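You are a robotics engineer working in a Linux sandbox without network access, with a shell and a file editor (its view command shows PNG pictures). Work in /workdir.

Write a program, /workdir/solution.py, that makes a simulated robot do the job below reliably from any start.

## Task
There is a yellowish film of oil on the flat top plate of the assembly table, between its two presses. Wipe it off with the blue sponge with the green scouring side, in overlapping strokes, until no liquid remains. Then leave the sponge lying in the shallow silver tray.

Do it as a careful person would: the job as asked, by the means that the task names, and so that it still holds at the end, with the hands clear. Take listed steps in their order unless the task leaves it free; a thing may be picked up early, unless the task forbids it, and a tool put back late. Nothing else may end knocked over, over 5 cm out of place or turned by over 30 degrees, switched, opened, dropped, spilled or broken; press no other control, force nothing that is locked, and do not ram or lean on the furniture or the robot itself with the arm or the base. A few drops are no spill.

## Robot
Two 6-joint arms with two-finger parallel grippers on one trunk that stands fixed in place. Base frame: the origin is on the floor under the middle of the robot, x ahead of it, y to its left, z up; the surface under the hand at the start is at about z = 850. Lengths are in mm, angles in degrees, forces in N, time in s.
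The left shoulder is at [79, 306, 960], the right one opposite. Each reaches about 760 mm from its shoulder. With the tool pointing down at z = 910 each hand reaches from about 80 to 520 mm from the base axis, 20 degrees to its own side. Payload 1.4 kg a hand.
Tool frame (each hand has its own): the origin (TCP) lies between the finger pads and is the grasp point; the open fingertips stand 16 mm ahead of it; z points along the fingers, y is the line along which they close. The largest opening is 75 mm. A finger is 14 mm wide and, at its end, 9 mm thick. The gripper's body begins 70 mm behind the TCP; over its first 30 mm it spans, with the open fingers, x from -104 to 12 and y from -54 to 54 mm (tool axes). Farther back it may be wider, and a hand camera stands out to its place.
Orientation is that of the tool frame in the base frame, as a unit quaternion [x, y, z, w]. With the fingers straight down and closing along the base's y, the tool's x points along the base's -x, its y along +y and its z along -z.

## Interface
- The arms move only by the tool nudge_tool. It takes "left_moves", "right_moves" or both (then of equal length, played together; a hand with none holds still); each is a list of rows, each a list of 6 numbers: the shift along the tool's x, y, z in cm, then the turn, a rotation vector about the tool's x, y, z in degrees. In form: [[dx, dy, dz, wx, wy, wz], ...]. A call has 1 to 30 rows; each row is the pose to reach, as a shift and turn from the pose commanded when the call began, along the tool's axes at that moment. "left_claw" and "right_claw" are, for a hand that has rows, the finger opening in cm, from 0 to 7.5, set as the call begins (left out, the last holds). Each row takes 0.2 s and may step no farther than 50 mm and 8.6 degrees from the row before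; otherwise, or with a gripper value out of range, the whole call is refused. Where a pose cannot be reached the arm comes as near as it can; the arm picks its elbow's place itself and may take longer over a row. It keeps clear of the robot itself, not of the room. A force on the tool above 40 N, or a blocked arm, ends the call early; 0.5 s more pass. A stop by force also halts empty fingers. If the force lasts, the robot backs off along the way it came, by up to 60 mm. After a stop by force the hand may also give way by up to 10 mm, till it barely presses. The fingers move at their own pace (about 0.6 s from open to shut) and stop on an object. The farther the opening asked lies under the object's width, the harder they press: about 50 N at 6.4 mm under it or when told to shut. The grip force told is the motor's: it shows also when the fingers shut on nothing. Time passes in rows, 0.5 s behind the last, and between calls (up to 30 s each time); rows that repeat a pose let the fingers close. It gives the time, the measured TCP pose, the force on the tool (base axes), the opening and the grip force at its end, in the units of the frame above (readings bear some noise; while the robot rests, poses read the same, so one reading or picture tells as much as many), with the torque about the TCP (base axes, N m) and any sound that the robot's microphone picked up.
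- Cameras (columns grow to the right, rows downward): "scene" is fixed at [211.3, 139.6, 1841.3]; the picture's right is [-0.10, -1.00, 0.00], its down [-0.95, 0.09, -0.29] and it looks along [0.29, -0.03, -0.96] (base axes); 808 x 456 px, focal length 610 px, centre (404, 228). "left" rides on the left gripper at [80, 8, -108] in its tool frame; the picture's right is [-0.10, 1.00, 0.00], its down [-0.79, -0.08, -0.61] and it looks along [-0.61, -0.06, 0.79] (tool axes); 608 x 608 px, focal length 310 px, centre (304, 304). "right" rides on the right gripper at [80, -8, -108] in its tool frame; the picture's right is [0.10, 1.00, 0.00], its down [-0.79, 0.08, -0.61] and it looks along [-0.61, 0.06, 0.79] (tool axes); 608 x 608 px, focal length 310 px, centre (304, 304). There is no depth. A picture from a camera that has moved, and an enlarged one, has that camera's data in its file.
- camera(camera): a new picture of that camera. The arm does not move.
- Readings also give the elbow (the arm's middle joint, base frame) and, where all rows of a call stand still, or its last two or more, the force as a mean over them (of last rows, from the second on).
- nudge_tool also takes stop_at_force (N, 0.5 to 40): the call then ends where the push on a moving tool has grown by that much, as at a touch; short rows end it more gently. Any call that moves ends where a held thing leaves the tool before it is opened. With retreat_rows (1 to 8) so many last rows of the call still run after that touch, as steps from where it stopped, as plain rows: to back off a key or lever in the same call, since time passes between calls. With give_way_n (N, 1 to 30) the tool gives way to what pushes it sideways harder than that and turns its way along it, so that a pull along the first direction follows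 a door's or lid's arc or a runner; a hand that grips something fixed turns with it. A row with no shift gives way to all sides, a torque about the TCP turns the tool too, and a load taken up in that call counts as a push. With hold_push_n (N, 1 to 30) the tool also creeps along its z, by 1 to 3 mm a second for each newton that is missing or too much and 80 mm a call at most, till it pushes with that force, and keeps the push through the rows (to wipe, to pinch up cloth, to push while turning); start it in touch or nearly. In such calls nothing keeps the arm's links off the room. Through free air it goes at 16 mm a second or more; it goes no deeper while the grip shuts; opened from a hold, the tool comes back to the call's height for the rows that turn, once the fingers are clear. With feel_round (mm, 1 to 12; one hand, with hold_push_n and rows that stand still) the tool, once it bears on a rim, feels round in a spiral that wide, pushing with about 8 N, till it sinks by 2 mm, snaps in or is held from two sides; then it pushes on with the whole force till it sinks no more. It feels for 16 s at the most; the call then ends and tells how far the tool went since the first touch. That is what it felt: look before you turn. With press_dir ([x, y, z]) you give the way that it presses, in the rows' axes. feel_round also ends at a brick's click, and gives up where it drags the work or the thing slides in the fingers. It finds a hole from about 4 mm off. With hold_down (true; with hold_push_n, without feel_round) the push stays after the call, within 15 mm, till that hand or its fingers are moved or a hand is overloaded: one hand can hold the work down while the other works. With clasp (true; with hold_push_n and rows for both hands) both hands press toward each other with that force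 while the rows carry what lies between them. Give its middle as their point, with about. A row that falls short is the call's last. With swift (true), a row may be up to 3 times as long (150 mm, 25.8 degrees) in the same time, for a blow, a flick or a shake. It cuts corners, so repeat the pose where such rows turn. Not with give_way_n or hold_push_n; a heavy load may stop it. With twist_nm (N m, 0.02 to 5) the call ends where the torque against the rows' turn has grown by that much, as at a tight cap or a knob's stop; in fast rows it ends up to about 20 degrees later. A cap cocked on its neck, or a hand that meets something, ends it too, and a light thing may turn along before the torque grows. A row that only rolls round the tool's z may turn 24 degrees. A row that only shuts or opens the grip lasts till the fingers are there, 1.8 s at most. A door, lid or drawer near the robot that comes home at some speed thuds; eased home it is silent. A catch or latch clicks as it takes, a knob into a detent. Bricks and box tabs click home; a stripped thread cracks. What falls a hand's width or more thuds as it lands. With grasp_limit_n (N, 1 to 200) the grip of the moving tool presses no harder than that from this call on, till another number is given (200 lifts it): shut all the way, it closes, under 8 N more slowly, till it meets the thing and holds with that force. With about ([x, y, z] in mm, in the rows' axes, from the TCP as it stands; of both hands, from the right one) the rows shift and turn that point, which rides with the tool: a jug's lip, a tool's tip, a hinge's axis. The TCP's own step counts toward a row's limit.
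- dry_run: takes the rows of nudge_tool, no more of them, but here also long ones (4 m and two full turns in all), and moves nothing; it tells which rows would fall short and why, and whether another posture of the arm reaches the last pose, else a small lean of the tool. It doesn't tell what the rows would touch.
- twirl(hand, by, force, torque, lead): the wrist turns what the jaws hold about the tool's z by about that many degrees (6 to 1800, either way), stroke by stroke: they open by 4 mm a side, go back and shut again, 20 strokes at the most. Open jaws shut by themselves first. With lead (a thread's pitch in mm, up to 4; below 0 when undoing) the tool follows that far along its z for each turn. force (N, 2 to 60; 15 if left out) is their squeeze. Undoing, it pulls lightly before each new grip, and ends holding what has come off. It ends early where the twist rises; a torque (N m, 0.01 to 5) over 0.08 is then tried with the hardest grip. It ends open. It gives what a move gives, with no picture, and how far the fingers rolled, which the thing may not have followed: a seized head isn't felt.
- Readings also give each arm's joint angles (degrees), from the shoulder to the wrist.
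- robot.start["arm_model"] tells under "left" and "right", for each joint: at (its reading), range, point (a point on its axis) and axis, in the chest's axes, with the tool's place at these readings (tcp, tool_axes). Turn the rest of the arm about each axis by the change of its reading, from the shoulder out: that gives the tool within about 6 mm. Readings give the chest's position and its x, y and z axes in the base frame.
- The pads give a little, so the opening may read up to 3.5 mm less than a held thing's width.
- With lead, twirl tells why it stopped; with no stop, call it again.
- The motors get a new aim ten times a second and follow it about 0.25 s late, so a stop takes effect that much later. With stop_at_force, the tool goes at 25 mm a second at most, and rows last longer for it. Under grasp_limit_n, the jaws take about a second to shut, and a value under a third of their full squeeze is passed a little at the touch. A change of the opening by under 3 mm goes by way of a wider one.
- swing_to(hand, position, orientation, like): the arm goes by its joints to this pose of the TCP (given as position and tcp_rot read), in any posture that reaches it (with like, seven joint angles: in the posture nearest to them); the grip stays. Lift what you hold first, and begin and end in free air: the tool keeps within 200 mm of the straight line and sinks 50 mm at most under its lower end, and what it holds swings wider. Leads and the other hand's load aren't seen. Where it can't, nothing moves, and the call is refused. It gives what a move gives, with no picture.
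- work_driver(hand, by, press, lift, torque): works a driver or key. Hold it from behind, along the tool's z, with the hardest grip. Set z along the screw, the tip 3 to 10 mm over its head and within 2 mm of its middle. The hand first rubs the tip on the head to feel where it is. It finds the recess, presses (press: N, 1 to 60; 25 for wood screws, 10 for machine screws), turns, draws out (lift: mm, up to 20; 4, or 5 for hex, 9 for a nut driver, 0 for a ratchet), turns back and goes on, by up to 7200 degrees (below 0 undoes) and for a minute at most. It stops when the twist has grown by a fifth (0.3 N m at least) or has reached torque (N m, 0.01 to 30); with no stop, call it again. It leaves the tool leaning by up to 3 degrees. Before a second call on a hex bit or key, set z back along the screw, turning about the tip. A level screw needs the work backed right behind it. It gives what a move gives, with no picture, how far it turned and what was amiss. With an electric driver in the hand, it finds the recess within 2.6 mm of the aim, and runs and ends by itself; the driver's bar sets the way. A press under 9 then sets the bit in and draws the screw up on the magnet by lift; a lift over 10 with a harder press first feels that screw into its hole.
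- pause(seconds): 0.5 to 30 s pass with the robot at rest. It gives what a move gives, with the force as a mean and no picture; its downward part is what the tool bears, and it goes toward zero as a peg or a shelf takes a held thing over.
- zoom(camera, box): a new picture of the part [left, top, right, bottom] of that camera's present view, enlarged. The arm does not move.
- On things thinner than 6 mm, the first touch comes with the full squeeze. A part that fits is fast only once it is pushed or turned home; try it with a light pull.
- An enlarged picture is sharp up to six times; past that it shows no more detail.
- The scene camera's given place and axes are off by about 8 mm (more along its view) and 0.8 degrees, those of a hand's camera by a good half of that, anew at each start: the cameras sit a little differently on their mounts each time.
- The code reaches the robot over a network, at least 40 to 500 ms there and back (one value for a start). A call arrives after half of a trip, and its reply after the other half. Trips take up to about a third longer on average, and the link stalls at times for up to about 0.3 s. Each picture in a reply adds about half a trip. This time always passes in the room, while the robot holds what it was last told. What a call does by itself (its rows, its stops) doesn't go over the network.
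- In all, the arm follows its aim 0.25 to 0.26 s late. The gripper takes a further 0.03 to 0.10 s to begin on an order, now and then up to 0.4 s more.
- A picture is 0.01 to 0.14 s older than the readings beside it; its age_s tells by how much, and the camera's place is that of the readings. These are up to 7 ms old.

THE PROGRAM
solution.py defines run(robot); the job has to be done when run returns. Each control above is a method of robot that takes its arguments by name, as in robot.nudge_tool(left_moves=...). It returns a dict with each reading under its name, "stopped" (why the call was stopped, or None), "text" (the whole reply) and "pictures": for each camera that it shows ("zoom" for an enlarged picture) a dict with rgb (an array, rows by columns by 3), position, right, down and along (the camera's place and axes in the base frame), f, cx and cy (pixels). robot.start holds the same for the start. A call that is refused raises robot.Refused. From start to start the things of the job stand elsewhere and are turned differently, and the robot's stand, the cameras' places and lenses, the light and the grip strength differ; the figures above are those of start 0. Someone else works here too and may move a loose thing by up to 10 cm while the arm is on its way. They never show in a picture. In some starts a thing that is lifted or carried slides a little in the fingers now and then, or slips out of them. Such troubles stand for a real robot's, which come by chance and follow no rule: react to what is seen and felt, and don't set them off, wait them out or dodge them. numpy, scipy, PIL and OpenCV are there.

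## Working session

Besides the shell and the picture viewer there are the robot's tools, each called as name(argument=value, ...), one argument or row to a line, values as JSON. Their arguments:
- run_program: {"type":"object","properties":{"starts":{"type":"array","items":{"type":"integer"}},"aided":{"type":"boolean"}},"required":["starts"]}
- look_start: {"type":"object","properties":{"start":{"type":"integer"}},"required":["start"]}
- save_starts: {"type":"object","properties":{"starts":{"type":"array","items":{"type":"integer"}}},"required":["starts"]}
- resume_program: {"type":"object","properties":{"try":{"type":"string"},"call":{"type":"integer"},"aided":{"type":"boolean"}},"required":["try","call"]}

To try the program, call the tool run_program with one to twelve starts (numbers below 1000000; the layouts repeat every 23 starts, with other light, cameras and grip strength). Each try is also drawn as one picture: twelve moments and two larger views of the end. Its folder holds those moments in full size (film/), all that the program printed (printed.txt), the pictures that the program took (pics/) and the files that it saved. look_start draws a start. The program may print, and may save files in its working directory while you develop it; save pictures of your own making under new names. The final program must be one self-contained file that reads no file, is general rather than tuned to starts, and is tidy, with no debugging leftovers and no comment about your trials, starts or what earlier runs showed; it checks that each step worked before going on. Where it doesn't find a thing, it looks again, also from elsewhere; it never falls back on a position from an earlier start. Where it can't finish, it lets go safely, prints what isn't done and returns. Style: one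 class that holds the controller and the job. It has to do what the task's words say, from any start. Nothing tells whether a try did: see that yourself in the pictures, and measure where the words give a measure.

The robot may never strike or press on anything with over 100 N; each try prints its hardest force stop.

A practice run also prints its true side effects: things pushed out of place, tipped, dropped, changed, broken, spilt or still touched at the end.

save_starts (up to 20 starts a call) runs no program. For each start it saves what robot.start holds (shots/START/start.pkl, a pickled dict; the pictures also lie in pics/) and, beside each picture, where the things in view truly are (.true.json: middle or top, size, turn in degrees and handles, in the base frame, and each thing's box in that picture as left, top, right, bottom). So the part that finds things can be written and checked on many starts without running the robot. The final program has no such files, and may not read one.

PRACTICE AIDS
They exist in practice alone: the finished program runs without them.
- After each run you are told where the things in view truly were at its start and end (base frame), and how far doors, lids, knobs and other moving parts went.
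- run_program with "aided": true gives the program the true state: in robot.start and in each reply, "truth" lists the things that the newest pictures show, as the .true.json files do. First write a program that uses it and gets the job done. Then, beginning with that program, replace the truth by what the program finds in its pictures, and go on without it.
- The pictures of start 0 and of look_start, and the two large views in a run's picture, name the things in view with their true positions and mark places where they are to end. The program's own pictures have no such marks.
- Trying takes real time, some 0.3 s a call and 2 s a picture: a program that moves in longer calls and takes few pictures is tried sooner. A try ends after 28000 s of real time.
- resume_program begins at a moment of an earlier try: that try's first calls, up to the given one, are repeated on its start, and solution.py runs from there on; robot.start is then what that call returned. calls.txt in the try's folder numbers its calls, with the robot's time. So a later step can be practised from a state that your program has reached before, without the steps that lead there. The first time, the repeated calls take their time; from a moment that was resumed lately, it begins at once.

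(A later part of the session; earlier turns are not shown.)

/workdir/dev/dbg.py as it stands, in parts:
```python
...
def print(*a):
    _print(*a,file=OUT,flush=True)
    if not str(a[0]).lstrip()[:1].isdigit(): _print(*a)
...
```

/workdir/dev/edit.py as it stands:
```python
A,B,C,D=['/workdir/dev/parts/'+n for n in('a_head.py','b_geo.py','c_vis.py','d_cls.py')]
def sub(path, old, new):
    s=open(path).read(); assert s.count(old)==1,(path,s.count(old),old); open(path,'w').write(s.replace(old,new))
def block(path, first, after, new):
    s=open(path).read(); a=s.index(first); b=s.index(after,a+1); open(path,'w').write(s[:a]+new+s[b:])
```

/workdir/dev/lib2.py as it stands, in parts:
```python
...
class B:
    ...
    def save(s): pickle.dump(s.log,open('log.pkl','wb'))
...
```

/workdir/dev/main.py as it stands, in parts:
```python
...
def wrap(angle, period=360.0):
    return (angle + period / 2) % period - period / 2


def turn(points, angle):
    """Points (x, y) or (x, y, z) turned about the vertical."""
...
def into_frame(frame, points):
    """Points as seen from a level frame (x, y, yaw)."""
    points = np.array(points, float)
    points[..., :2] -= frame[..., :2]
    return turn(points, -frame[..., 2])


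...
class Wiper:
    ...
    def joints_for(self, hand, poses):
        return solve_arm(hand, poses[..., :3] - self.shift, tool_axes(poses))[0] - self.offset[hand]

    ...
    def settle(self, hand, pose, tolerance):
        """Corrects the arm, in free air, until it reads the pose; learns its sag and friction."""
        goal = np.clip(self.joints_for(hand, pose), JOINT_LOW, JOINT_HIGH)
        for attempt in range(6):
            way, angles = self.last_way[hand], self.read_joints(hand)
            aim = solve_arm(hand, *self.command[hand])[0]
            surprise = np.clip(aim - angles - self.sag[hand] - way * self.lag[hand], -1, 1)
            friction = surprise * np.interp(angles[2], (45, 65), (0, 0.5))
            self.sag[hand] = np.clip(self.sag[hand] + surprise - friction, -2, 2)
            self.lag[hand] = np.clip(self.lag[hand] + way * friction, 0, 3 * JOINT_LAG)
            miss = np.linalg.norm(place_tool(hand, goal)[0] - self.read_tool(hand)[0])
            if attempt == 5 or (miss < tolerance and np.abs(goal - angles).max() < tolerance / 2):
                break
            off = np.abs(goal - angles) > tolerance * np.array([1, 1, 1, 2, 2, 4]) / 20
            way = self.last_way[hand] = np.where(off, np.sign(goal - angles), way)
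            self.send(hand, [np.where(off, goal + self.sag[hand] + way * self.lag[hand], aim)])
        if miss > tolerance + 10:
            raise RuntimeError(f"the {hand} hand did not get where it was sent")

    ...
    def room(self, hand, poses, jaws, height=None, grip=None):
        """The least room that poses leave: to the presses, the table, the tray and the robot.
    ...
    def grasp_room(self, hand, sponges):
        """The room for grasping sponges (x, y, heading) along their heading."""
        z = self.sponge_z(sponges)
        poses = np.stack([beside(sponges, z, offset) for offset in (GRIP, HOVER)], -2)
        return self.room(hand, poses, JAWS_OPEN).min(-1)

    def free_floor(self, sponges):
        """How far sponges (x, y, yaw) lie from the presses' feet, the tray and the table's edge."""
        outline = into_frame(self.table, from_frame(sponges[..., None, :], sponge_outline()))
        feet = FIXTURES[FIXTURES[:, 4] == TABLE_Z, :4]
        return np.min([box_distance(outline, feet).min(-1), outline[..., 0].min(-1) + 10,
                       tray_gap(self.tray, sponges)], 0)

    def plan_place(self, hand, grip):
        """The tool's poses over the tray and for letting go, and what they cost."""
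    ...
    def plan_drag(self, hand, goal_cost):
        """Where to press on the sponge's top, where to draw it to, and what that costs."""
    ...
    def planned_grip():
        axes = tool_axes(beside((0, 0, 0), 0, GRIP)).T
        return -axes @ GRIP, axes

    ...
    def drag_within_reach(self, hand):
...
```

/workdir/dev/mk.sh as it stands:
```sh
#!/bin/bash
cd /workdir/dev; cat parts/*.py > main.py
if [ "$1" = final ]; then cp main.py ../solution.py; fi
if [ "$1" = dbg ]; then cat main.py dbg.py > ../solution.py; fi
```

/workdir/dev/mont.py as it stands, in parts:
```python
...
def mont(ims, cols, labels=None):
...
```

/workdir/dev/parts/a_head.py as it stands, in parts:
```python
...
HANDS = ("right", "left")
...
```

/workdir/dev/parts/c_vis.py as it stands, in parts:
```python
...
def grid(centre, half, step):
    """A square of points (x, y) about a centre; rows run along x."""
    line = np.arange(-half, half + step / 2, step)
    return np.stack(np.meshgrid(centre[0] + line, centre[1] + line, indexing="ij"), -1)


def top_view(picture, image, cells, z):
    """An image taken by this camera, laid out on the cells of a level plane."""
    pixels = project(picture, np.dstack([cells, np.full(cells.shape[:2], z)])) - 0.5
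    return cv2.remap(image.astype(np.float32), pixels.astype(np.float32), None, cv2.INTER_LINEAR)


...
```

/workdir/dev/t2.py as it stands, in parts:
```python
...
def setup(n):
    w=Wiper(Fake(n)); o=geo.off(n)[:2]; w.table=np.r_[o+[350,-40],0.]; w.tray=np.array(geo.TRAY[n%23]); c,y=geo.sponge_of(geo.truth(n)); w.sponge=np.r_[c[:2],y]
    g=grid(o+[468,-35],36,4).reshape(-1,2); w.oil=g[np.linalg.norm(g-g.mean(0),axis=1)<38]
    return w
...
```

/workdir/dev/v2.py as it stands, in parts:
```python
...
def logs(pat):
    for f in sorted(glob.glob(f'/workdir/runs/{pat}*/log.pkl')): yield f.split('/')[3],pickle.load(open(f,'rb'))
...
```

```bash
cd /workdir/dev; cat t2.py; time python3 t2.py 2>&1 | cut -c1-230
```

```text
import geo,time,sys; from main import *
np.set_printoptions(precision=0,suppress=True,linewidth=190)
class Fake:
    Refused=ValueError
    def __init__(s,n): s.start=geo.load(n)
def setup(n):
    w=Wiper(Fake(n)); o=geo.off(n)[:2]; w.table=np.r_[o+[350,-40],0.]; w.tray=np.array(geo.TRAY[n%23]); c,y=geo.sponge_of(geo.truth(n)); w.sponge=np.r_[c[:2],y]
    g=grid(o+[468,-35],36,4).reshape(-1,2); w.oil=g[np.linalg.norm(g-g.mean(0),axis=1)<38]
    return w
if __name__=='__main__':
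  for n in (map(int,sys.argv[1:]) if sys.argv[1:] else range(23)):
    w=setup(n); t=time.time(); g=w.planned_grip(); P={h:w.plan_place(h,g) for h in HANDS}; h=min(HANDS,key=lambda h:P[h][1]-5*(h=='right')); d=P[h][0][1]
    A=tool_axes(d); mid=d[:3]+A@g[0]; S=A@g[1]; ang=angles_of(S); ly=np.r_[(mid-16*S[:,2])[:2],ang[0]]
    ways=w.sponge+[(0,0,0),(0,0,180)]; gr=w.grasp_room(h,ways).max(); line=''
    if gr<18:
        def drag(goal_cost):
            global line
            pl={k:w.plan_drag(k,goal_cost) for k in HANDS}; k=min(HANDS,key=lambda k:pl[k][1]); p=pl[k][0]
            line='drag %s %.0f room %.0f from %s at %s by %s J3 %.0f'%(k[0],pl[k][1],w.room(k,p,36).min(),p[1,[0,1,3,5]],into_frame(w.sponge,p[1,:2]),(p[-1]-p[1])[[0,1,3]],w.joints_for(k,p)[:,2].min())
        w.drag=drag; w.drag_within_reach(h)
    w.grip=g; st=w.plan_strokes(h)
    gap=(sponge_slab(-16)@S.T+mid)[:,2].min()-854; print('J3 %s gap %.0f'%(w.joints_for(h,P[h][0])[:,2],gap),'%2d %s price %3.0f/%3.0f margin %2.0f room %s ang %s | grasp %3.0f %s | strokes head %.0f n %d len %s room %.0f | %.1fs'%(n,h[0],P['right'][1],P['left'][1],tray_margin(w.tray,ly),w.room(h,P[h][0],72),ang,gr,line,st[0,3],len(st),np.linalg.norm(np.diff(st[:,:2],axis=0),axis=1)[::2],w.room(h,st,55).min(),time.time()-t))
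J3 [36. 38.] gap -0  0 r price   4/  6 margin 21 room [25. 25.] ang [ 82. -16.   2.] | grasp  32  | strokes head -0 n 8 len [168. 168. 168. 168.] room 31 | 1.4s
J3 [55. 56.] gap 0  1 r price   0/ 10 margin 23 room [43. 36.] ang [47.  0. -0.] | grasp  28  | strokes head -0 n 8 len [168. 168. 168. 168.] room 27 | 1.3s
J3 [35. 35.] gap 0  2 r price  10/2924 margin  9 room [20. 18.] ang [7. 7. 9.] | grasp  12 drag r 6 room 31 from [493. -56.  90.  51.] at [-25.   1.] by [-88. -25. -14.] J3 76 | strokes head -0 n 8 len [168. 168. 168. 168.] room 4
J3 [71. 73.] gap 0  3 r price   6/  3 margin  9 room [68. 35.] ang [-1.  0.  1.] | grasp -1463 drag r 8 room 33 from [498. 136.  88.  50.] at [-10.   6.] by [-100.  -29.  -75.] J3 40 | strokes head -5 n 8 len [170. 170. 170. 149.]
J3 [47. 49.] gap 0  4 r price   5/  9 margin  9 room [70. 37.] ang [ 4. -0. -0.] | grasp -22 drag r 5 room 33 from [463.  92.  91.  51.] at [ 1. 16.] by [-82. -28.  30.] J3 69 | strokes head -0 n 8 len [168. 168. 168. 168.] room 2
J3 [53. 54.] gap -0  5 r price   1/ 56 margin 22 room [27. 25.] ang [8. 5. 1.] | grasp   2 drag r 2 room 34 from [442. -16.  93.  49.] at [ 0. -1.] by [-27. -32.  10.] J3 87 | strokes head -0 n 8 len [168. 168. 168. 168.] room 35 
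J3 [46. 46.] gap 0  6 r price   6/ 46 margin  9 room [32. 30.] ang [3. 0. 3.] | grasp -934 drag r 8 room 33 from [525.  41.  90.  51.] at [-24.   8.] by [-133.  -33.  -73.] J3 53 | strokes head -0 n 8 len [168. 168. 168. 168.] roo
J3 [66. 67.] gap 0  7 r price   5/  8 margin  9 room [62. 36.] ang [4. 0. 0.] | grasp  32  | strokes head -10 n 8 len [171. 171. 167. 171.] room 15 | 1.4s
J3 [40. 41.] gap -0  8 r price   6/160 margin  9 room [41. 31.] ang [26.  1.  2.] | grasp -19 drag r 4 room 33 from [460. -10.  90.  50.] at [ -1. -14.] by [-53. -29.  22.] J3 83 | strokes head -0 n 8 len [168. 168. 168. 168.] roo
J3 [72. 73.] gap 0  9 r price   6/  9 margin  9 room [67. 41.] ang [ 7.  0. -1.] | grasp  29  | strokes head -0 n 8 len [168. 168. 168. 168.] room 27 | 1.4s
J3 [45. 45.] gap 1 10 r price   7/603 margin 12 room [26. 25.] ang [ 29. -13.   5.] | grasp -1408 drag r 8 room 32 from [554.  85.  80.  51.] at [-23.   6.] by [-112.  -73.  -75.] J3 38 | strokes head -0 n 8 len [168. 168. 168. 16
J3 [38. 38.] gap 3 11 r price  11/2947 margin  9 room [26. 22.] ang [-19.   8.   9.] | grasp   7 drag r 2 room 34 from [590.  22.  69.  48.] at [-2. -9.] by [-22. -30.   6.] J3 43 | strokes head -0 n 8 len [168. 168. 168. 168.] ro
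J3 [38. 39.] gap -0 12 r price   2/ 90 margin 22 room [25. 25.] ang [32. -7.  1.] | grasp -766 drag l 5 room 35 from [566.  61.  25.  44.] at [-0.  0.] by [-119.   -9.  -60.] J3 57 | strokes head -0 n 8 len [168. 168. 168. 168.] r
J3 [49. 51.] gap -0 13 r price   2/ 26 margin 22 room [26. 25.] ang [ 54. -10.  -1.] | grasp -10 drag r 3 room 33 from [342. 118.  49.  47.] at [-1. -1.] by [ 22. -70.  38.] J3 104 | strokes head -0 n 8 len [168. 168. 168. 168.] r
J3 [45. 46.] gap -0 14 l price  13/  0 margin 23 room [28. 27.] ang [10.  0.  0.] | grasp -28 drag r 4 room 33 from [526. 131.  76.  50.] at [-15.  -4.] by [-45. -44.  24.] J3 41 | strokes head -0 n 8 len [168. 168. 168. 168.] roo
J3 [37. 37.] gap -0 15 r price   5/ 12 margin 22 room [27. 25.] ang [ 70. -17.   8.] | grasp -23 drag r 6 room 33 from [532.  37.  92.  48.] at [ 3. 20.] by [-104.  -29.   27.] J3 38 | strokes head -0 n 8 len [168. 168. 168. 168.]
J3 [37. 38.] gap 0 16 l price   7/  0 margin 23 room [27. 26.] ang [-32.   0.  -0.] | grasp -20 drag r 4 room 32 from [469. 145.  87.  51.] at [-4.  4.] by [-51. -53.  11.] J3 58 | strokes head -0 n 8 len [168. 168. 168. 168.] roo
J3 [35. 34.] gap -0 17 r price  11/ 20 margin  9 room [14. 14.] ang [57. -0.  9.] | grasp -362 drag r 6 room 33 from [503.  39.  90.  49.] at [-15.   3.] by [-100.  -27.  -52.] J3 63 | strokes head -0 n 8 len [168. 168. 168. 168.]
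J3 [40. 41.] gap -0 18 r price   0/ 98 margin 22 room [39. 36.] ang [16.  0.  0.] | grasp   7 drag r 2 room 34 from [559.  22.  75.  46.] at [-1. -1.] by [-57. -29.   6.] J3 52 | strokes head -0 n 8 len [168. 168. 168. 168.] room 
J3 [49. 50.] gap -0 19 l price   5/  0 margin 23 room [34. 28.] ang [-47.   0.   0.] | grasp -17 drag r 3 room 33 from [448.  97.  75.  50.] at [9. 4.] by [-36. -49.  13.] J3 85 | strokes head -60 n 8 len [99. 86. 69. 56.] room 15
J3 [37. 38.] gap -0 20 r price   1/  0 margin 22 room [26. 28.] ang [-4.  0.  3.] | grasp -188 drag r 3 room 35 from [446. 173.  84.  45.] at [-6. -9.] by [-41. -40.  15.] J3 46 | strokes head 5 n 8 len [170. 170. 170. 170.] room 
J3 [36. 37.] gap 0 21 r price   7/728 margin  9 room [25. 25.] ang [31. -3.  5.] | grasp  10 drag r 5 room 33 from [453.  43.  86.  50.] at [-28. -11.] by [-14. -52.  -3.] J3 87 | strokes head -0 n 8 len [168. 168. 168. 168.] room
J3 [37. 37.] gap -0 22 r price   8/  7 margin 13 room [28. 25.] ang [ 69. -22.   8.] | grasp -125 drag r 2 room 36 from [492. 133.  70.  46.] at [ 2. -1.] by [-25. -28.  11.] J3 56 | strokes head -0 n 8 len [168. 168. 168. 168.] r
real	1m36.193s
user	1m34.782s
sys	0m1.571s
```

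```bash
cd /workdir/dev; cp -r parts parts_bak2; python3 - <<'E'
from edit import *
sub(D,"""            friction = surprise * np.interp(angles[2], (45, 65), (0, 0.5))
""","""            bent = np.interp(angles[2], (45, 65), (0, 1))
            friction = surprise / 2 * np.where(way * surprise < 0, 1, bent)
""")
E
./mk.sh dbg
```

```text
(no output)
```

run_program(
  starts=[230,232,233,234,238,240,241,242,247,249,251,252],
)

```text
start 230: the program ran to its end; ended at 211 s after 72 calls; force stops 0; side effects: none; picture: runs/026_start230/film.png
truly, at the start (base frame, mm): sponge middle [459.0, 102.0, 866.0]; weighing tray top [650.0, -79.0, 854.0], turned 88.0 degrees; weighing tray middle [650.0, -79.0, 858.0], turned 88.0 degrees; right press ram middle [778.0, -286.0, 948.0], slid to 0.0 (shut 0.0, open 50.0)
truly, at the end (base frame, mm): sponge middle [647.0, -42.0, 870.0]; weighing tray top [650.0, -79.0, 854.0], turned 88.0 degrees
truly, parts that move: right press ram slides from 0 (shut) to 50 (open) mm: 0 at the start, 0 to 0 on the way, 0 at the end; left press ram slides from 0 (shut) to 50 (open) mm: 0 at the start, 0 to 0 on the way, 0 at the end
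The oil is wiped off.
The sponge lies in the tray.

start 232: the program ran to its end; ended at 229 s after 88 calls; force stops 0; side effects: none; picture: runs/026_start232/film.png
truly, at the start (base frame, mm): sponge middle [502.0, -33.0, 866.0]; weighing tray top [768.0, -217.0, 854.0], turned 97.0 degrees; weighing tray middle [768.0, -217.0, 858.0], turned 97.0 degrees; right press ram middle [778.0, -436.0, 948.0], slid to 0.0 (shut 0.0, open 50.0)
truly, at the end (base frame, mm): sponge middle [767.0, -235.0, 870.0]; weighing tray top [768.0, -217.0, 854.0], turned 97.0 degrees
truly, parts that move: right press ram slides from 0 (shut) to 50 (open) mm: 0 at the start, 0 to 0 on the way, 0 at the end; left press ram slides from 0 (shut) to 50 (open) mm: 0 at the start, 0 to 0 on the way, 0 at the end
The oil is wiped off.
The sponge lies in the tray.

start 233: the program ran to its end; ended at 300 s after 108 calls; force stops 0; side effects: none; picture: runs/026_start233/film.png
truly, at the start (base frame, mm): sponge middle [495.0, 147.0, 866.0]; weighing tray top [597.0, -77.0, 854.0], turned 89.0 degrees; left closing rod middle [648.0, -567.0, 981.0], turned to -0.0 degrees (shut 0.0, open 80.0); weighing tray middle [597.0, -77.0, 858.0], turned 89.0 degrees
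truly, at the end (base frame, mm): sponge middle [595.0, -57.0, 870.0]; weighing tray top [599.0, -76.0, 854.0], turned 88.0 degrees
truly, parts that move: left closing rod turns from 0 (shut) to 80 (open) degrees: -0 at the start, -0 to -0 on the way, -0 at the end; left press ram slides from 0 (shut) to 50 (open) mm: 0 at the start, 0 to 0 on the way, 0 at the end; right press ram slides from 0 (shut) to 50 (open) mm: 0 at the start, 0 to 0 on the way, 0 at the end
The oil is wiped off.
The sponge lies in the tray.

start 234: the program ran to its end; ended at 213 s after 81 calls; force stops 0; side effects: none; picture: runs/026_start234/film.png
truly, at the start (base frame, mm): sponge middle [466.0, 108.0, 866.0]; weighing tray top [666.0, -73.0, 854.0], turned -86.0 degrees; weighing tray middle [666.0, -73.0, 858.0], turned -86.0 degrees; right press ram middle [728.0, -286.0, 948.0], slid to 0.0 (shut 0.0, open 50.0); left press ram middle [745.0, 180.0, 950.0], slid to 0.0 (shut 0.0, open 50.0)
truly, at the end (base frame, mm): sponge middle [664.0, -70.0, 870.0]; weighing tray top [666.0, -73.0, 854.0], turned -86.0 degrees; left press ram middle [745.0, 180.0, 950.0], slid to 0.0 (shut 0.0, open 50.0)
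truly, parts that move: right press ram slides from 0 (shut) to 50 (open) mm: 0 at the start, 0 to 0 on the way, 0 at the end; left press ram slides from 0 (shut) to 50 (open) mm: 0 at the start, 0 to 0 on the way, 0 at the end
The oil is wiped off.
The sponge lies in the tray.

start 238: the program ran to its end; ended at 182 s after 74 calls; force stops 0; side effects: none; picture: runs/026_start238/film.png
truly, at the start (base frame, mm): sponge middle [457.0, 3.0, 866.0]; weighing tray top [726.0, -138.0, 854.0], turned -64.0 degrees; weighing tray middle [726.0, -138.0, 858.0], turned -64.0 degrees; right press ram middle [728.0, -386.0, 948.0], slid to 0.0 (shut 0.0, open 50.0)
truly, at the end (base frame, mm): sponge middle [688.0, -72.0, 870.0]; weighing tray top [723.0, -133.0, 854.0], turned -64.0 degrees
truly, parts that move: right press ram slides from 0 (shut) to 50 (open) mm: 0 at the start, 0 to 0 on the way, 0 at the end; left press ram slides from 0 (shut) to 50 (open) mm: 0 at the start, 0 to 0 on the way, 0 at the end
The oil is wiped off.
The sponge lies in the tray.

start 240: the program ran to its end; ended at 350 s after 122 calls; force stops 0; side effects: none; picture: runs/026_start240/film.png
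truly, at the start (base frame, mm): sponge middle [543.0, 105.0, 866.0]; weighing tray top [701.0, -157.0, 854.0], turned -128.0 degrees; weighing tray middle [701.0, -157.0, 858.0], turned -128.0 degrees
truly, at the end (base frame, mm): sponge middle [727.0, -117.0, 870.0]; weighing tray top [701.0, -157.0, 854.0], turned -128.0 degrees
truly, parts that move: left press ram slides from 0 (shut) to 50 (open) mm: 0 at the start, 0 to 0 on the way, 0 at the end; right press ram slides from 0 (shut) to 50 (open) mm: 0 at the start, 0 to 0 on the way, 0 at the end
The oil is wiped off.
The sponge lies in the tray.

start 241: the program ran to its end; ended at 230 s after 82 calls; force stops 0; side effects: none; picture: runs/026_start241/film.png
truly, at the start (base frame, mm): sponge middle [588.0, 31.0, 866.0]; weighing tray top [759.0, -186.0, 855.0], turned -109.0 degrees
truly, at the end (base frame, mm): sponge middle [747.0, -208.0, 871.0]; weighing tray top [759.0, -186.0, 855.0], turned -109.0 degrees
truly, parts that move: left press ram slides from 0 (shut) to 50 (open) mm: 0 at the start, 0 to 0 on the way, 0 at the end; right press ram slides from 0 (shut) to 50 (open) mm: 0 at the start, 0 to 0 on the way, 0 at the end
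The oil is wiped off.
The sponge lies in the tray.

start 242: the program ran to its end; ended at 275 s after 117 calls; force stops 0; side effects: none; picture: runs/026_start242/film.png
truly, at the start (base frame, mm): sponge middle [566.0, 61.0, 866.0]; weighing tray top [676.0, -123.0, 854.0], turned 37.0 degrees; weighing tray middle [676.0, -123.0, 858.0], turned 37.0 degrees; right press ram middle [778.0, -286.0, 948.0], slid to 0.0 (shut 0.0, open 50.0)
truly, at the end (base frame, mm): sponge middle [704.0, -95.0, 870.0]; weighing tray top [676.0, -123.0, 854.0], turned 37.0 degrees
truly, parts that move: right press ram slides from 0 (shut) to 50 (open) mm: 0 at the start, 0 to 0 on the way, 0 at the end; left press ram slides from 0 (shut) to 50 (open) mm: 0 at the start, 0 to 0 on the way, 0 at the end
The oil is wiped off.
The sponge lies in the tray.

start 247: the program ran to its end; ended at 229 s after 85 calls; force stops 0; side effects: none; picture: runs/026_start247/film.png
truly, at the start (base frame, mm): sponge middle [501.0, 54.0, 866.0]; weighing tray top [701.0, 45.0, 854.0], turned 147.0 degrees; right press ram middle [778.0, -336.0, 948.0], slid to 0.0 (shut 0.0, open 50.0); weighing tray middle [701.0, 45.0, 858.0], turned 147.0 degrees
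truly, at the end (base frame, mm): sponge middle [655.0, 74.0, 870.0]; weighing tray top [701.0, 45.0, 854.0], turned 147.0 degrees
truly, parts that move: right press ram slides from 0 (shut) to 50 (open) mm: 0 at the start, 0 to 0 on the way, 0 at the end; left press ram slides from 0 (shut) to 50 (open) mm: 0 at the start, 0 to 0 on the way, 0 at the end
The oil is wiped off.
The sponge lies in the tray.

start 249: the program ran to its end; ended at 230 s after 85 calls; force stops 0; side effects: none; picture: runs/026_start249/film.png
truly, at the start (base frame, mm): sponge middle [457.0, 100.0, 866.0]; weighing tray top [654.0, -48.0, 854.0], turned -47.0 degrees; weighing tray middle [654.0, -48.0, 858.0], turned -47.0 degrees; right press ram middle [778.0, -286.0, 948.0], slid to 0.0 (shut 0.0, open 50.0)
truly, at the end (base frame, mm): sponge middle [640.0, -28.0, 870.0]; weighing tray top [656.0, -45.0, 854.0], turned -48.0 degrees
truly, parts that move: right press ram slides from 0 (shut) to 50 (open) mm: 0 at the start, 0 to 0 on the way, 0 at the end; left press ram slides from 0 (shut) to 50 (open) mm: 0 at the start, 0 to 0 on the way, 0 at the end
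The oil is wiped off.
The sponge lies in the tray.

start 251: the program ran to its end; ended at 200 s after 79 calls; force stops 0; side effects: none; picture: runs/026_start251/film.png
truly, at the start (base frame, mm): sponge middle [465.0, 70.0, 866.0]; weighing tray top [759.0, -167.0, 854.0], turned -59.0 degrees; weighing tray middle [759.0, -167.0, 858.0], turned -59.0 degrees; right press ram middle [778.0, -336.0, 948.0], slid to 0.0 (shut 0.0, open 50.0)
truly, at the end (base frame, mm): sponge middle [723.0, -106.0, 870.0]; weighing tray top [759.0, -167.0, 854.0], turned -59.0 degrees
truly, parts that move: right press ram slides from 0 (shut) to 50 (open) mm: 0 at the start, 0 to 0 on the way, 0 at the end; left press ram slides from 0 (shut) to 50 (open) mm: 0 at the start, 0 to 0 on the way, 0 at the end
The oil is wiped off.
The sponge lies in the tray.

start 252: the program ran to its end; ended at 213 s after 88 calls; force stops 0; side effects: none; picture: runs/026_start252/film.png
truly, at the start (base frame, mm): sponge middle [494.0, 132.0, 866.0]; weighing tray top [707.0, 74.0, 854.0], turned -103.0 degrees
truly, at the end (base frame, mm): sponge middle [695.0, 35.0, 870.0]; weighing tray top [707.0, 74.0, 854.0], turned -103.0 degrees
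truly, parts that move: left press ram slides from 0 (shut) to 50 (open) mm: 0 at the start, 0 to 0 on the way, 0 at the end; right press ram slides from 0 (shut) to 50 (open) mm: 0 at the start, 0 to 0 on the way, 0 at the end
The oil is wiped off.
The sponge lies in the tray.
```

```bash
cd /workdir/dev; cat > v5.py <<'E'
import sys; from v2 import *
ims=[];lab=[]
for pat in sys.argv[1:]:
  for name,log in logs(pat):
    last=[e for e in log if e[0]=='oil_left']; first=[e for e in log if e[0]=='views' ][1]
    if not last: continue
    tag,c,st,p,t=last[-1]; cells=grid(st['oil'].mean(0),110,1)
    v0=top_view(first[3],first[3]['rgb'],cells,850)[::-1,::-1].astype(np.uint8)
    v=top_view(p,p['rgb'],cells,850)[::-1,::-1].astype(np.uint8)
    tag,c,st,p,t=[e for e in log if e[0]=='locate_tray'][-1]
    w=top_view(p,p['rgb'],grid(st['tray'],132,1.2),866)[::-1,::-1].astype(np.uint8)
    ims+=[v0.copy(),v.copy(),enh(v)[0],w.copy()]; lab+=[name,'after','yellowness','tray']
mont(ims,8,lab).save('a.png')
E
python3 v5.py 026; grep -v send ../runs/026_start238/dbg.txt | cut -c1-200 | tail -42
```

```text
 98.3   follow r err [ 1.3 -1.4  0.  -0.4  0.  -0.1] press  F [-0.1, 0.4, 2.3] true None
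 98.3  go r want [367.7 -52.6 873.   35.    0.   44. ] err [ 1.3 -1.4  0.  -0.4  0.  -0.1] room 40
100.7 pick r 
102.9  follow r err [ 0.8  0.5 -2.1 -0.1  0.1 -0.2] press  F [0.3, 0.1, -2.4] true None
102.9 go r want [365.2 -57.4 911.1  34.4   0.2  44.1] err [ 0.8  0.5 -2.1 -0.1  0.1 -0.2] room 41
102.9 check_grip r off [-0.7  0.8  0.5] rot [ 0.6 -0.5  0.1] grip 58.2/2.5 believed [386.5 -42.  902.5  34.9  -0.2  -0.1] true None
108.0   follow r err [-0.   0.4  0.2  0.2  0.4 -0.1] press  F [-3.8, 0.6, -0.5] true None
108.0  travel r want [ 430.9 -236.2  910.5   34.4    0.5   43.9] err [-0.   0.4  0.2  0.2  0.4 -0.1] room 39
110.2  follow r err [ 0.4  0.4  1.8  0.3  0.  -0.1] press  F [-0.2, -0.8, 2.1] true None
111.7  follow r err [-3.7 -0.6 -3.9  0.   0.4 -0.8] press (0, 3.0) F [-0.2, -0.3, 2.5] true None
136.2  follow r err [-5.5  5.6 -2.2  0.8  1.5 -0.2] press (3.0, 3.0) F [-4.1, 2.1, 1.7] true None
137.7  follow r err [1.4 2.2 2.3 0.5 0.1 0.6] press (3.0, 0) F [-1.1, 0.3, 0.4] true None
140.1   follow r err [-0.7  0.1 -1.  -0.3  0.  -0.1] press  F [-0.5, 1.2, -2.7] true None
140.1  go r want [ 421.6 -232.1  911.4   35.7    2.1   44.4] err [-0.7  0.1 -1.  -0.3  0.  -0.1] room 42
140.1  check_grip r off [-0.8  0.2  0. ] rot [ 0.2 -0.6 -1.2] grip 58.2/2.5 believed [ 441.1 -216.9  903.6   35.6    1.5   -0.9] true None
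140.1 stroke r 
142.0   follow r err [-0.4  0.6 -0.2  0.4  0.2  0.1] press  F [3.4, 0.4, -0.1] true None
142.0  travel r want [ 424.4 -247.   910.5   34.1    0.6   45.2] err [-0.4  0.6 -0.2  0.4  0.2  0.1] room 31
142.0 step_aside r 
142.0  oil_in   [] view 1.00
142.0 oil_left   False
142.0  locate_tray   [ 717.  -148.8  116. ] true None
142.0  plan_place r [664.5 -98.9 876.6  25.7   0.5  45.1] price 5.4
152.9   follow r err [ 0.8 -1.6  4.4  0.3  0.   0.8] press  F [-13.5, -4.5, -2.6] true None
154.1  travel r want [ 656.5 -101.6  910.5   25.7    0.5   45.1] err [ 0.4  0.3  2.2  0.2 -0.4  0.1] room 34
154.1  check_grip r off [-1.3  0.3  0. ] rot [ 0.2 -0.6 -1.3] grip 58.2/2.9 believed [679.1 -90.2 906.3  26.1  -0.5   0. ] true None
154.1  tray_moved   False (array([ 717. , -148.8,  117. ]), np.float32(0.2630019))
158.1   follow r err [-1.7  0.2 -0.7  0.  -0.2 -0.5] press  F [0.5, 0.0, 1.8] true None
158.1  go r want [ 660.5 -100.3  893.6   25.7    0.5   45.1] err [-1.7  0.2 -0.7  0.  -0.2 -0.5] room 32
161.2  follow r err [-2.1 -0.1 -2.2 -0.4  0.1 -0.7] press  F [-7.1, -3.6, 0.6] true None
165.4   follow r err [ 1.   1.9 -9.7 -0.   0.1 -0.8] press  F [0.5, -0.2, -2.0] true None
165.4  let_go r 
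165.4 place r 
180.7   follow r err [ 1.5 -2.   3.9 -0.3 -0.6 -0.1] press  F [2.1, -0.3, 2.3] true None
180.7  travel r want [ 210.  -380.   992.    13.     0.    27.8] err [ 1.5 -2.   3.9 -0.3 -0.6 -0.1] room 79
181.5 park r 
181.5 locate_tray   [ 714.  -144.8  115.5] true None
181.5 locate_sponge   [680.  -82.7  26. ] true None margin 5.3 truemargin nan
181.5  oil_in   [] view 1.00
181.5 oil_left   False
The oil is wiped off.
The sponge lies in the tray.
```

View /workdir/dev/a.png

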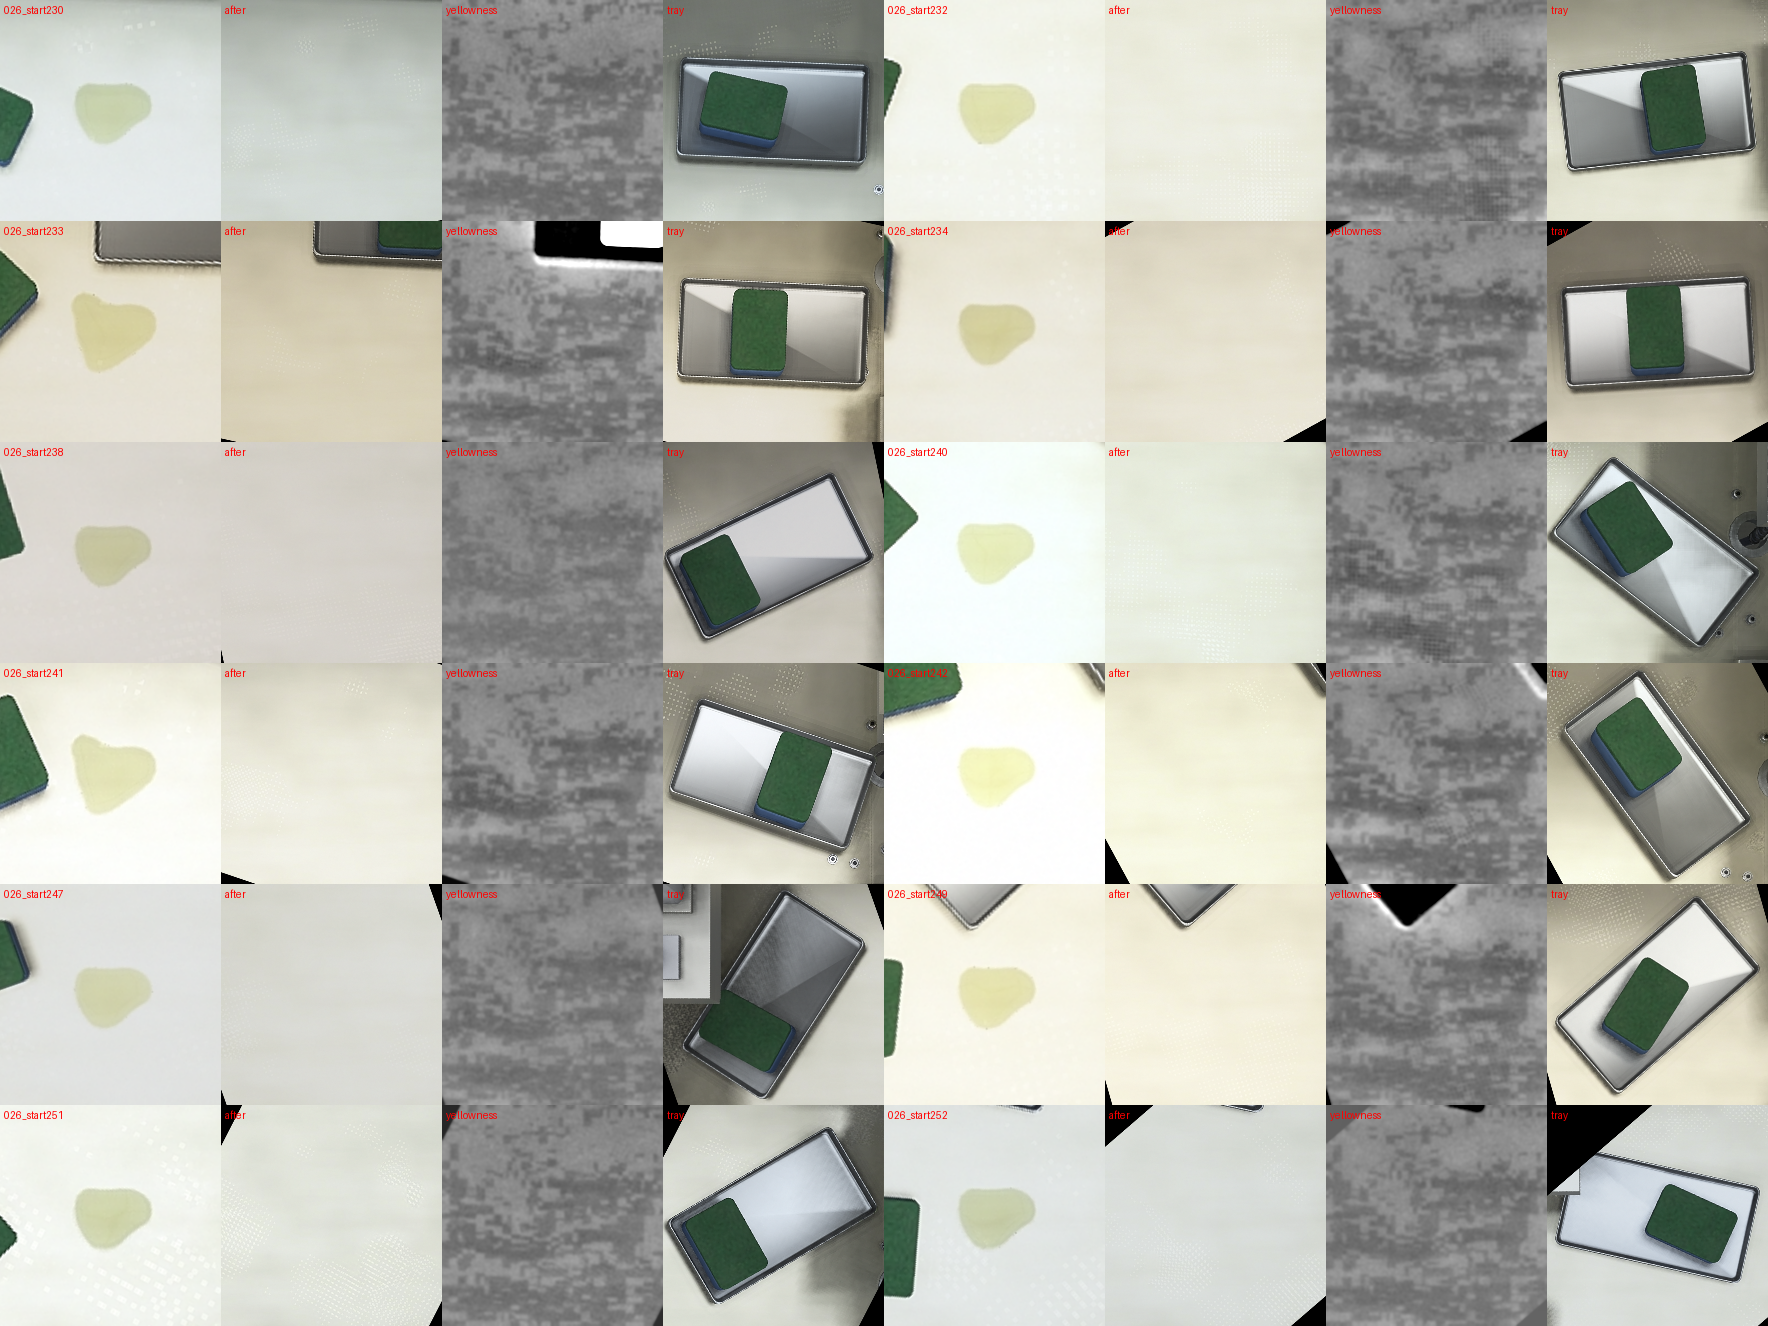

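```bash
cd /workdir/dev; cat > t9.py <<'E'
from t2 import *
rng=np.random.default_rng(int(sys.argv[1]))
for n in map(int,sys.argv[2:]):
  w=setup(n); s0=w.sponge.copy(); g=w.planned_grip(); P={h:w.plan_place(h,g) for h in HANDS}; h=min(HANDS,key=lambda h:P[h][1]-5*(h=='right'))
  for k in range(5):
    while True:
        s=s0+np.r_[turn([rng.uniform(50,100),0],rng.uniform(0,360)),rng.uniform(-30,30)]
        if w.free_floor(s)>8: break
    w.sponge=s.copy(); line=''
    for it in range(4):
        ways=w.sponge+[(0,0,0),(0,0,180)]; gr=w.grasp_room(h,ways).max()
        if gr>=18: line+=' grasp %.0f'%gr; break
        ok=[True]
        def drag(goal_cost):
            global line
            pl={k:w.plan_drag(k,goal_cost) for k in HANDS}; k=min(HANDS,key=lambda k:pl[k][1]); p=pl[k][0]; r=w.room(k,p,36).min()
            line+=' | drag %s %.0f room %.0f at %s by %s J3 %.0f'%(k[0],pl[k][1],r,into_frame(w.sponge,p[1,:2]),(p[-1]-p[1])[[0,1,3]],w.joints_for(k,p)[:,2].min())
            if r<4: ok[0]=False; line+=' FAIL'; return
            rel=into_frame(w.sponge,p[1,:2]); yaw=w.sponge[2]+wrap(p[-1,3]-p[1,3]); w.sponge=np.r_[p[-1,:2]-turn(rel,yaw),yaw]
        w.drag=drag; w.drag_within_reach(h)
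        if not ok[0]: break
    else: line+=' LOOP'
    print(n,h[0],s,'local',into_frame(w.table,s[:2]),line,flush=True)
E
export OMP_NUM_THREADS=1; (python3 t9.py 1 0 1 2 3 4 5 6 7 8 9 10 11 > o1.txt 2>&1 &) ; python3 t9.py 2 12 13 14 15 16 17 18 19 20 21 22 > o2.txt 2>&1; sleep 30; cat o1.txt o2.txt | cut -c1-220
```

```text
0 r [531.  79.  44.] local [181. 119.]  grasp 23
0 r [460.  51.  68.] local [110.  91.]  grasp 32
0 r [475.  37.  54.] local [125.  77.]  grasp 32
0 r [395. 108.  94.] local [ 45. 148.]  grasp 31
0 r [444.   5.  68.] local [94. 45.]  grasp 32
1 r [387.  52. 109.] local [87. 92.]  grasp 32
1 r [403. 101.  81.] local [103. 141.]  grasp 32
1 r [420.  69. 105.] local [120. 109.]  grasp 32
1 r [379. 105.  99.] local [ 79. 145.]  grasp 30
1 r [478.  58.  95.] local [178.  98.]  grasp 32
2 r [554.  -4.  92.] local [204. 186.]  | drag r 23 room 18 at [-33.   2.] by [-152.  -45.    1.] J3 38 grasp 32
2 r [568. -98.  69.] local [218.  92.]  grasp 32
2 r [566. -30.  79.] local [216. 160.]  | drag r 12 room 32 at [-28.  -1.] by [-28. -13.   7.] J3 39 grasp 32
2 r [ 546. -107.   57.] local [196.  83.]  grasp 32
2 r [463. -80.  89.] local [113. 110.]  grasp 32
3 r [411. 191. 142.] local [ 61. 181.]  | drag l 5 room 33 at [13. -3.] by [ -3. -97.  29.] J3 97 grasp 40
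3 r [471. 102. 162.] local [121.  92.]  | drag l 2 room 37 at [0. 0.] by [-32.  -9.  20.] J3 84 grasp 40
3 r [502.  85. 120.] local [152.  75.]  | drag r 5 room 52 at [-0. -0.] by [-80.   4. -64.] J3 47 grasp 40
3 r [580. 182. 156.] local [230. 172.]  | drag l 39 room 14 at [-27.  12.] by [-164.  -91.    8.] J3 57 grasp 42
3 r [454. 188. 126.] local [104. 178.]  | drag l 17 room 18 at [-6. 12.] by [ -53. -119.  -67.] J3 76 grasp 42
4 r [429.  67. 168.] local [129. 107.]  | drag l 2 room 33 at [-2.  3.] by [-33. -24.  18.] J3 100 grasp 40
4 r [417.  37. 171.] local [117.  77.]  grasp 30
4 r [403.  39. 193.] local [103.  79.]  grasp 43
4 r [401.  90. 157.] local [101. 130.]  | drag r 3 room 34 at [ 0. -0.] by [-24. -42.  30.] J3 85 grasp 41
4 r [430.  47. 172.] local [130.  87.]  | drag r 1 room 51 at [0. 0.] by [-43.  -4.  10.] J3 70 grasp 41
5 r [484. -82.  37.] local [184.  58.]  grasp 32
5 r [377.   7.  15.] local [ 77. 147.]  grasp 21
5 r [458.  38.  10.] local [158. 178.]  | drag r 17 room 14 at [ 14. -20.] by [-92. -36.  10.] J3 72 grasp 40
5 r [ 457. -112.   41.] local [157.  28.]  grasp 32
5 r [370. -65.  48.] local [70. 75.]  grasp 43
6 r [430.  64. 108.] local [ 80. 154.]  | drag r 4 room 35 at [-9.  2.] by [-28. -34. -47.] J3 101 grasp 41
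6 r [530.  -9. 121.] local [180.  81.]  | drag l 5 room 46 at [-0. -0.] by [-116.   -9.  -63.] J3 73 grasp 40
6 r [427.  50. 112.] local [ 77. 140.]  grasp 23
6 r [443. 123. 162.] local [ 93. 213.]  | drag r 16 room 17 at [34.  6.] by [ -31. -130.   15.] J3 79 grasp 41
6 r [486. -12. 134.] local [136.  78.]  | drag l 3 room 36 at [1. 3.] by [-69.   1.  17.] J3 87 grasp 40
7 r [497.  84. 109.] local [ 97. 124.]  | drag r 4 room 36 at [3. 2.] by [-32. -30. -50.] J3 61 grasp 40
7 r [510.  75.  81.] local [110. 115.]  grasp 32
7 r [532.  98.  82.] local [132. 138.]  grasp 24
7 r [465.  13. 102.] local [65. 53.]  grasp 32
7 r [447. 144.  98.] local [ 47. 184.]  | drag l 5 room 33 at [-5.  4.] by [ 10. -82. -37.] J3 111 grasp 41
8 r [475. -64.  25.] local [175.  76.]  grasp 32
8 r [447. -89.  24.] local [147.  51.]  grasp 35
8 r [470. -60.   3.] local [170.  80.]  grasp 33
8 r [509.  -9.  21.] local [209. 131.]  | drag r 4 room 33 at [-2. -6.] by [-94. -33.  17.] J3 43 grasp 40
8 r [370. -13.  25.] local [ 70. 127.]  grasp 42
9 r [378.  16. 105.] local [78. 56.]  grasp 32
9 r [436.  75.  66.] local [136. 115.]  grasp 32
9 r [419. 119.  70.] local [119. 159.]  grasp 25
9 r [352.  12.  85.] local [52. 52.]  grasp 32
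9 r [371.  22. 120.] local [71. 62.]  grasp 32
10 r [514.  27. 114.] local [114.  67.]  | drag l 4 room 61 at [0. 0.] by [-49.   3. -56.] J3 75 grasp 40
10 r [590. 125. 162.] local [190. 165.]  | drag r 62 room 8 at [-16.  20.] by [-112.  -54.   28.] J3 32 grasp 40
10 r [621.  78. 126.] local [221. 118.]  | drag l 7 room 34 at [-11.   3.] by [-164.  -28.  -69.] J3 43 grasp 41
10 r [623. 140. 115.] local [223. 180.]  | drag l 76 room 0 at [-24.  -1.] by [-150.  -75.  -74.] J3 30 FAIL
10 r [482.  85. 138.] local [ 82. 125.]  | drag r 3 room 35 at [-1. -2.] by [-20. -38.  29.] J3 70 grasp 40
11 r [521.  65.  29.] local [ 71. 155.]  grasp 40
11 r [548.  66.  28.] local [ 98. 156.]  | drag r 3 room 33 at [-13.  -5.] by [-20.  -8.   6.] J3 67 grasp 40
11 r [530. -47.  29.] local [80. 43.]  grasp 43
11 r [638.  48.   7.] local [188. 138.]  | drag r 8 room 29 at [-23. -15.] by [-66. -54.  30.] J3 38 grasp 41
11 r [645.  25.  -6.] local [195. 115.]  | drag r 5 room 34 at [ -8. -10.] by [-95. -34.  13.] J3 39 grasp 40
12 r [547. 121. 124.] local [197. 161.]  | drag r 17 room 29 at [-28.  10.] by [-117.  -43.  -20.] J3 37 grasp 32
12 r [522.  29. 119.] local [172.  69.]  | drag r 5 room 46 at [0. 0.] by [-83.  13.  64.] J3 76 grasp 40
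12 r [622.  81.  91.] local [272. 121.]  | drag l 7 room 32 at [-0.  1.] by [-168.  -37.  -60.] J3 41 grasp 43
12 r [489.  29.  84.] local [139.  69.]  grasp 32
12 r [531.  -2. 100.] local [181.  38.]  | drag l 5 room 42 at [-0. -0.] by [-101.   45.  -48.] J3 71 grasp 40
13 r [421. 101. 142.] local [121. 141.]  | drag r 6 room 29 at [-12.   5.] by [-27. -52.  41.] J3 51 grasp 41
13 r [368. 182. 122.] local [ 68. 222.]  | drag l 16 room 27 at [17. 17.] by [-12. -86. -19.] J3 149 grasp 32
13 r [400.  70. 148.] local [100. 110.]  | drag r 2 room 43 at [ 1. -0.] by [-35. -30.   6.] J3 101 grasp 40
13 r [400.  88. 130.] local [100. 128.]  | drag r 5 room 34 at [-1.  6.] by [-40.  -2. -70.] J3 91 grasp 40
13 r [386.  78. 142.] local [ 86. 118.]  | drag r 3 room 41 at [ 4. -1.] by [-24. -34.  23.] J3 105 grasp 40
14 l [456.  67. 124.] local [56. 57.]  grasp 43
14 l [447. 130. 112.] local [ 47. 120.]  | drag r 3 room 36 at [-1. -1.] by [ 19. -40.  40.] J3 73 grasp 41
14 l [461. 157. 128.] local [ 61. 147.]  | drag r 4 room 33 at [-11.   5.] by [  9. -65.  24.] J3 50 grasp 40
14 l [498. 188. 100.] local [ 98. 178.]  | drag l 9 room 24 at [-15.  10.] by [-43. -10. -42.] J3 66 grasp 42
14 l [473. 174. 121.] local [ 73. 164.]  | drag r 7 room 33 at [-22.   7.] by [-22. -40. -66.] J3 61 grasp 40
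15 r [480.  79. 164.] local [130. 169.]  | drag r 20 room 18 at [-21.  14.] by [-64. -25.  28.] J3 49 grasp 37
15 r [546. -20. 150.] local [196.  70.]  | drag r 4 room 47 at [-0.  0.] by [-102.   13.   37.] J3 74 grasp 41
15 r [479.  73. 186.] local [129. 163.]  | drag r 9 room 25 at [19. 10.] by [-35. -48.  29.] J3 72 grasp 41
15 r [534. 111. 183.] local [184. 201.]  | drag r 109 room -13 at [ 9. 12.] by [-119.  -82.   11.] J3 27 FAIL
15 r [471.  80. 194.] local [121. 170.]  | drag r 7 room 28 at [19. 19.] by [-37. -20.  20.] J3 85 grasp 42
16 l [536. 140. 165.] local [186. 130.]  | drag r 5 room 32 at [8. 7.] by [-100.  -49.   17.] J3 38 grasp 41
16 l [562. 178. 182.] local [212. 168.]  | drag r 38 room 8 at [14. 20.] by [-148.  -70.    8.] J3 32 grasp 43
16 l [449.  75. 140.] local [99. 65.]  grasp 32
16 l [509. 123. 169.] local [159. 113.]  | drag r 3 room 35 at [4. 5.] by [-53. -33.  21.] J3 39 grasp 41
16 l [534. 212. 187.] local [184. 202.]  | drag r 112 room -13 at [20. 19.] by [-103.  -97.   23.] J3 27 FAIL
17 r [479. -10.  86.] local [129.  80.]  grasp 32
17 r [439.  15. 118.] local [ 89. 105.]  | drag r 2 room 39 at [0. 1.] by [-23. -26.  33.] J3 91 grasp 40
17 r [477. -41. 125.] local [127.  49.]  | drag r 4 room 51 at [-3.  5.] by [-59.  39.  45.] J3 82 grasp 40
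17 r [417.  58. 136.] local [ 67. 148.]  | drag r 4 room 34 at [-10.   2.] by [ -0. -59.  31.] J3 98 grasp 41
17 r [437.  59. 134.] local [ 87. 149.]  | drag r 6 room 33 at [0. 5.] by [-28. -44. -74.] J3 100 grasp 40
18 r [498.  35.   1.] local [ 98. 125.]  | drag r 2 room 38 at [ 0. -5.] by [-23. -34.   6.] J3 85 grasp 40
18 r [500.  33.  -9.] local [100. 123.]  | drag r 2 room 37 at [-3.  2.] by [ -8. -40.  17.] J3 67 grasp 40
18 r [491. -36.  -3.] local [91. 54.]  grasp 43
18 r [650.  -3. -10.] local [250.  87.]  | drag r 5 room 34 at [-0. -0.] by [-141.   -4.   23.] J3 44 grasp 40
18 r [506.  47.  16.] local [106. 137.]  | drag r 2 room 33 at [-3. -3.] by [-29. -15.  11.] J3 69 grasp 41
19 l [406.  64. 171.] local [ 56. 104.]  grasp 33
19 l [513. 125. 155.] local [163. 165.]  | drag r 12 room 20 at [-13.  10.] by [-98. -64.  25.] J3 35 grasp 41
19 l [515. 136. 154.] local [165. 176.]  | drag r 33 room 14 at [-10.  15.] by [-99. -84.  18.] J3 34 grasp 41
19 l [420.  64. 174.] local [ 70. 104.]  grasp 27
19 l [444. 151. 164.] local [ 94. 191.]  | drag r 10 room 26 at [31.  7.] by [ -30. -111.   11.] J3 81 grasp 43
20 r [448. 123. -18.] local [148.  63.]  | drag r 3 room 44 at [-1.  2.] by [-48.  18.  25.] J3 81 grasp 40
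20 r [513. 205.  17.] local [213. 145.]  | drag r 7 room 32 at [-23. -16.] by [-113.  -59.   25.] J3 38 grasp 43
20 r [414. 125. -16.] local [114.  65.]  | drag l 2 room 47 at [ 2. -1.] by [-19.  18.  23.] J3 121 grasp 40
20 r [430. 228.  18.] local [130. 168.]  | drag r 8 room 28 at [-20. -20.] by [-46. -68.  22.] J3 62 grasp 40
20 r [400. 175. -13.] local [100. 115.]  | drag r 3 room 36 at [-5.  4.] by [-18. -34.  20.] J3 54 grasp 40
21 r [526.  48.  20.] local [176. 138.]  | drag r 4 room 33 at [ 7. -9.] by [-62. -50.   6.] J3 44 grasp 41
21 r [398.  95.  56.] local [ 48. 185.]  grasp 33
21 r [455.   5.  20.] local [105.  95.]  grasp 33
21 r [487.  18.  55.] local [137. 108.]  grasp 32
21 r [411. 113.  57.] local [ 61. 203.]  | drag l 3 room 33 at [-14.   8.] by [ -2. -31.   1.] J3 124 grasp 40
22 r [563.  92. 200.] local [163.  82.]  grasp 32
22 r [454.  70. 178.] local [54. 60.]  grasp 43
22 r [510.  36. 153.] local [110.  26.]  | drag l 3 room 52 at [-0.  0.] by [-40. -84.  -4.] J3 90 grasp 43
22 r [573.  87. 194.] local [173.  77.]  grasp 32
22 r [547.  88. 164.] local [147.  78.]  | drag l 2 room 49 at [ 1. -1.] by [-52.   3.  20.] J3 91 grasp 40
```

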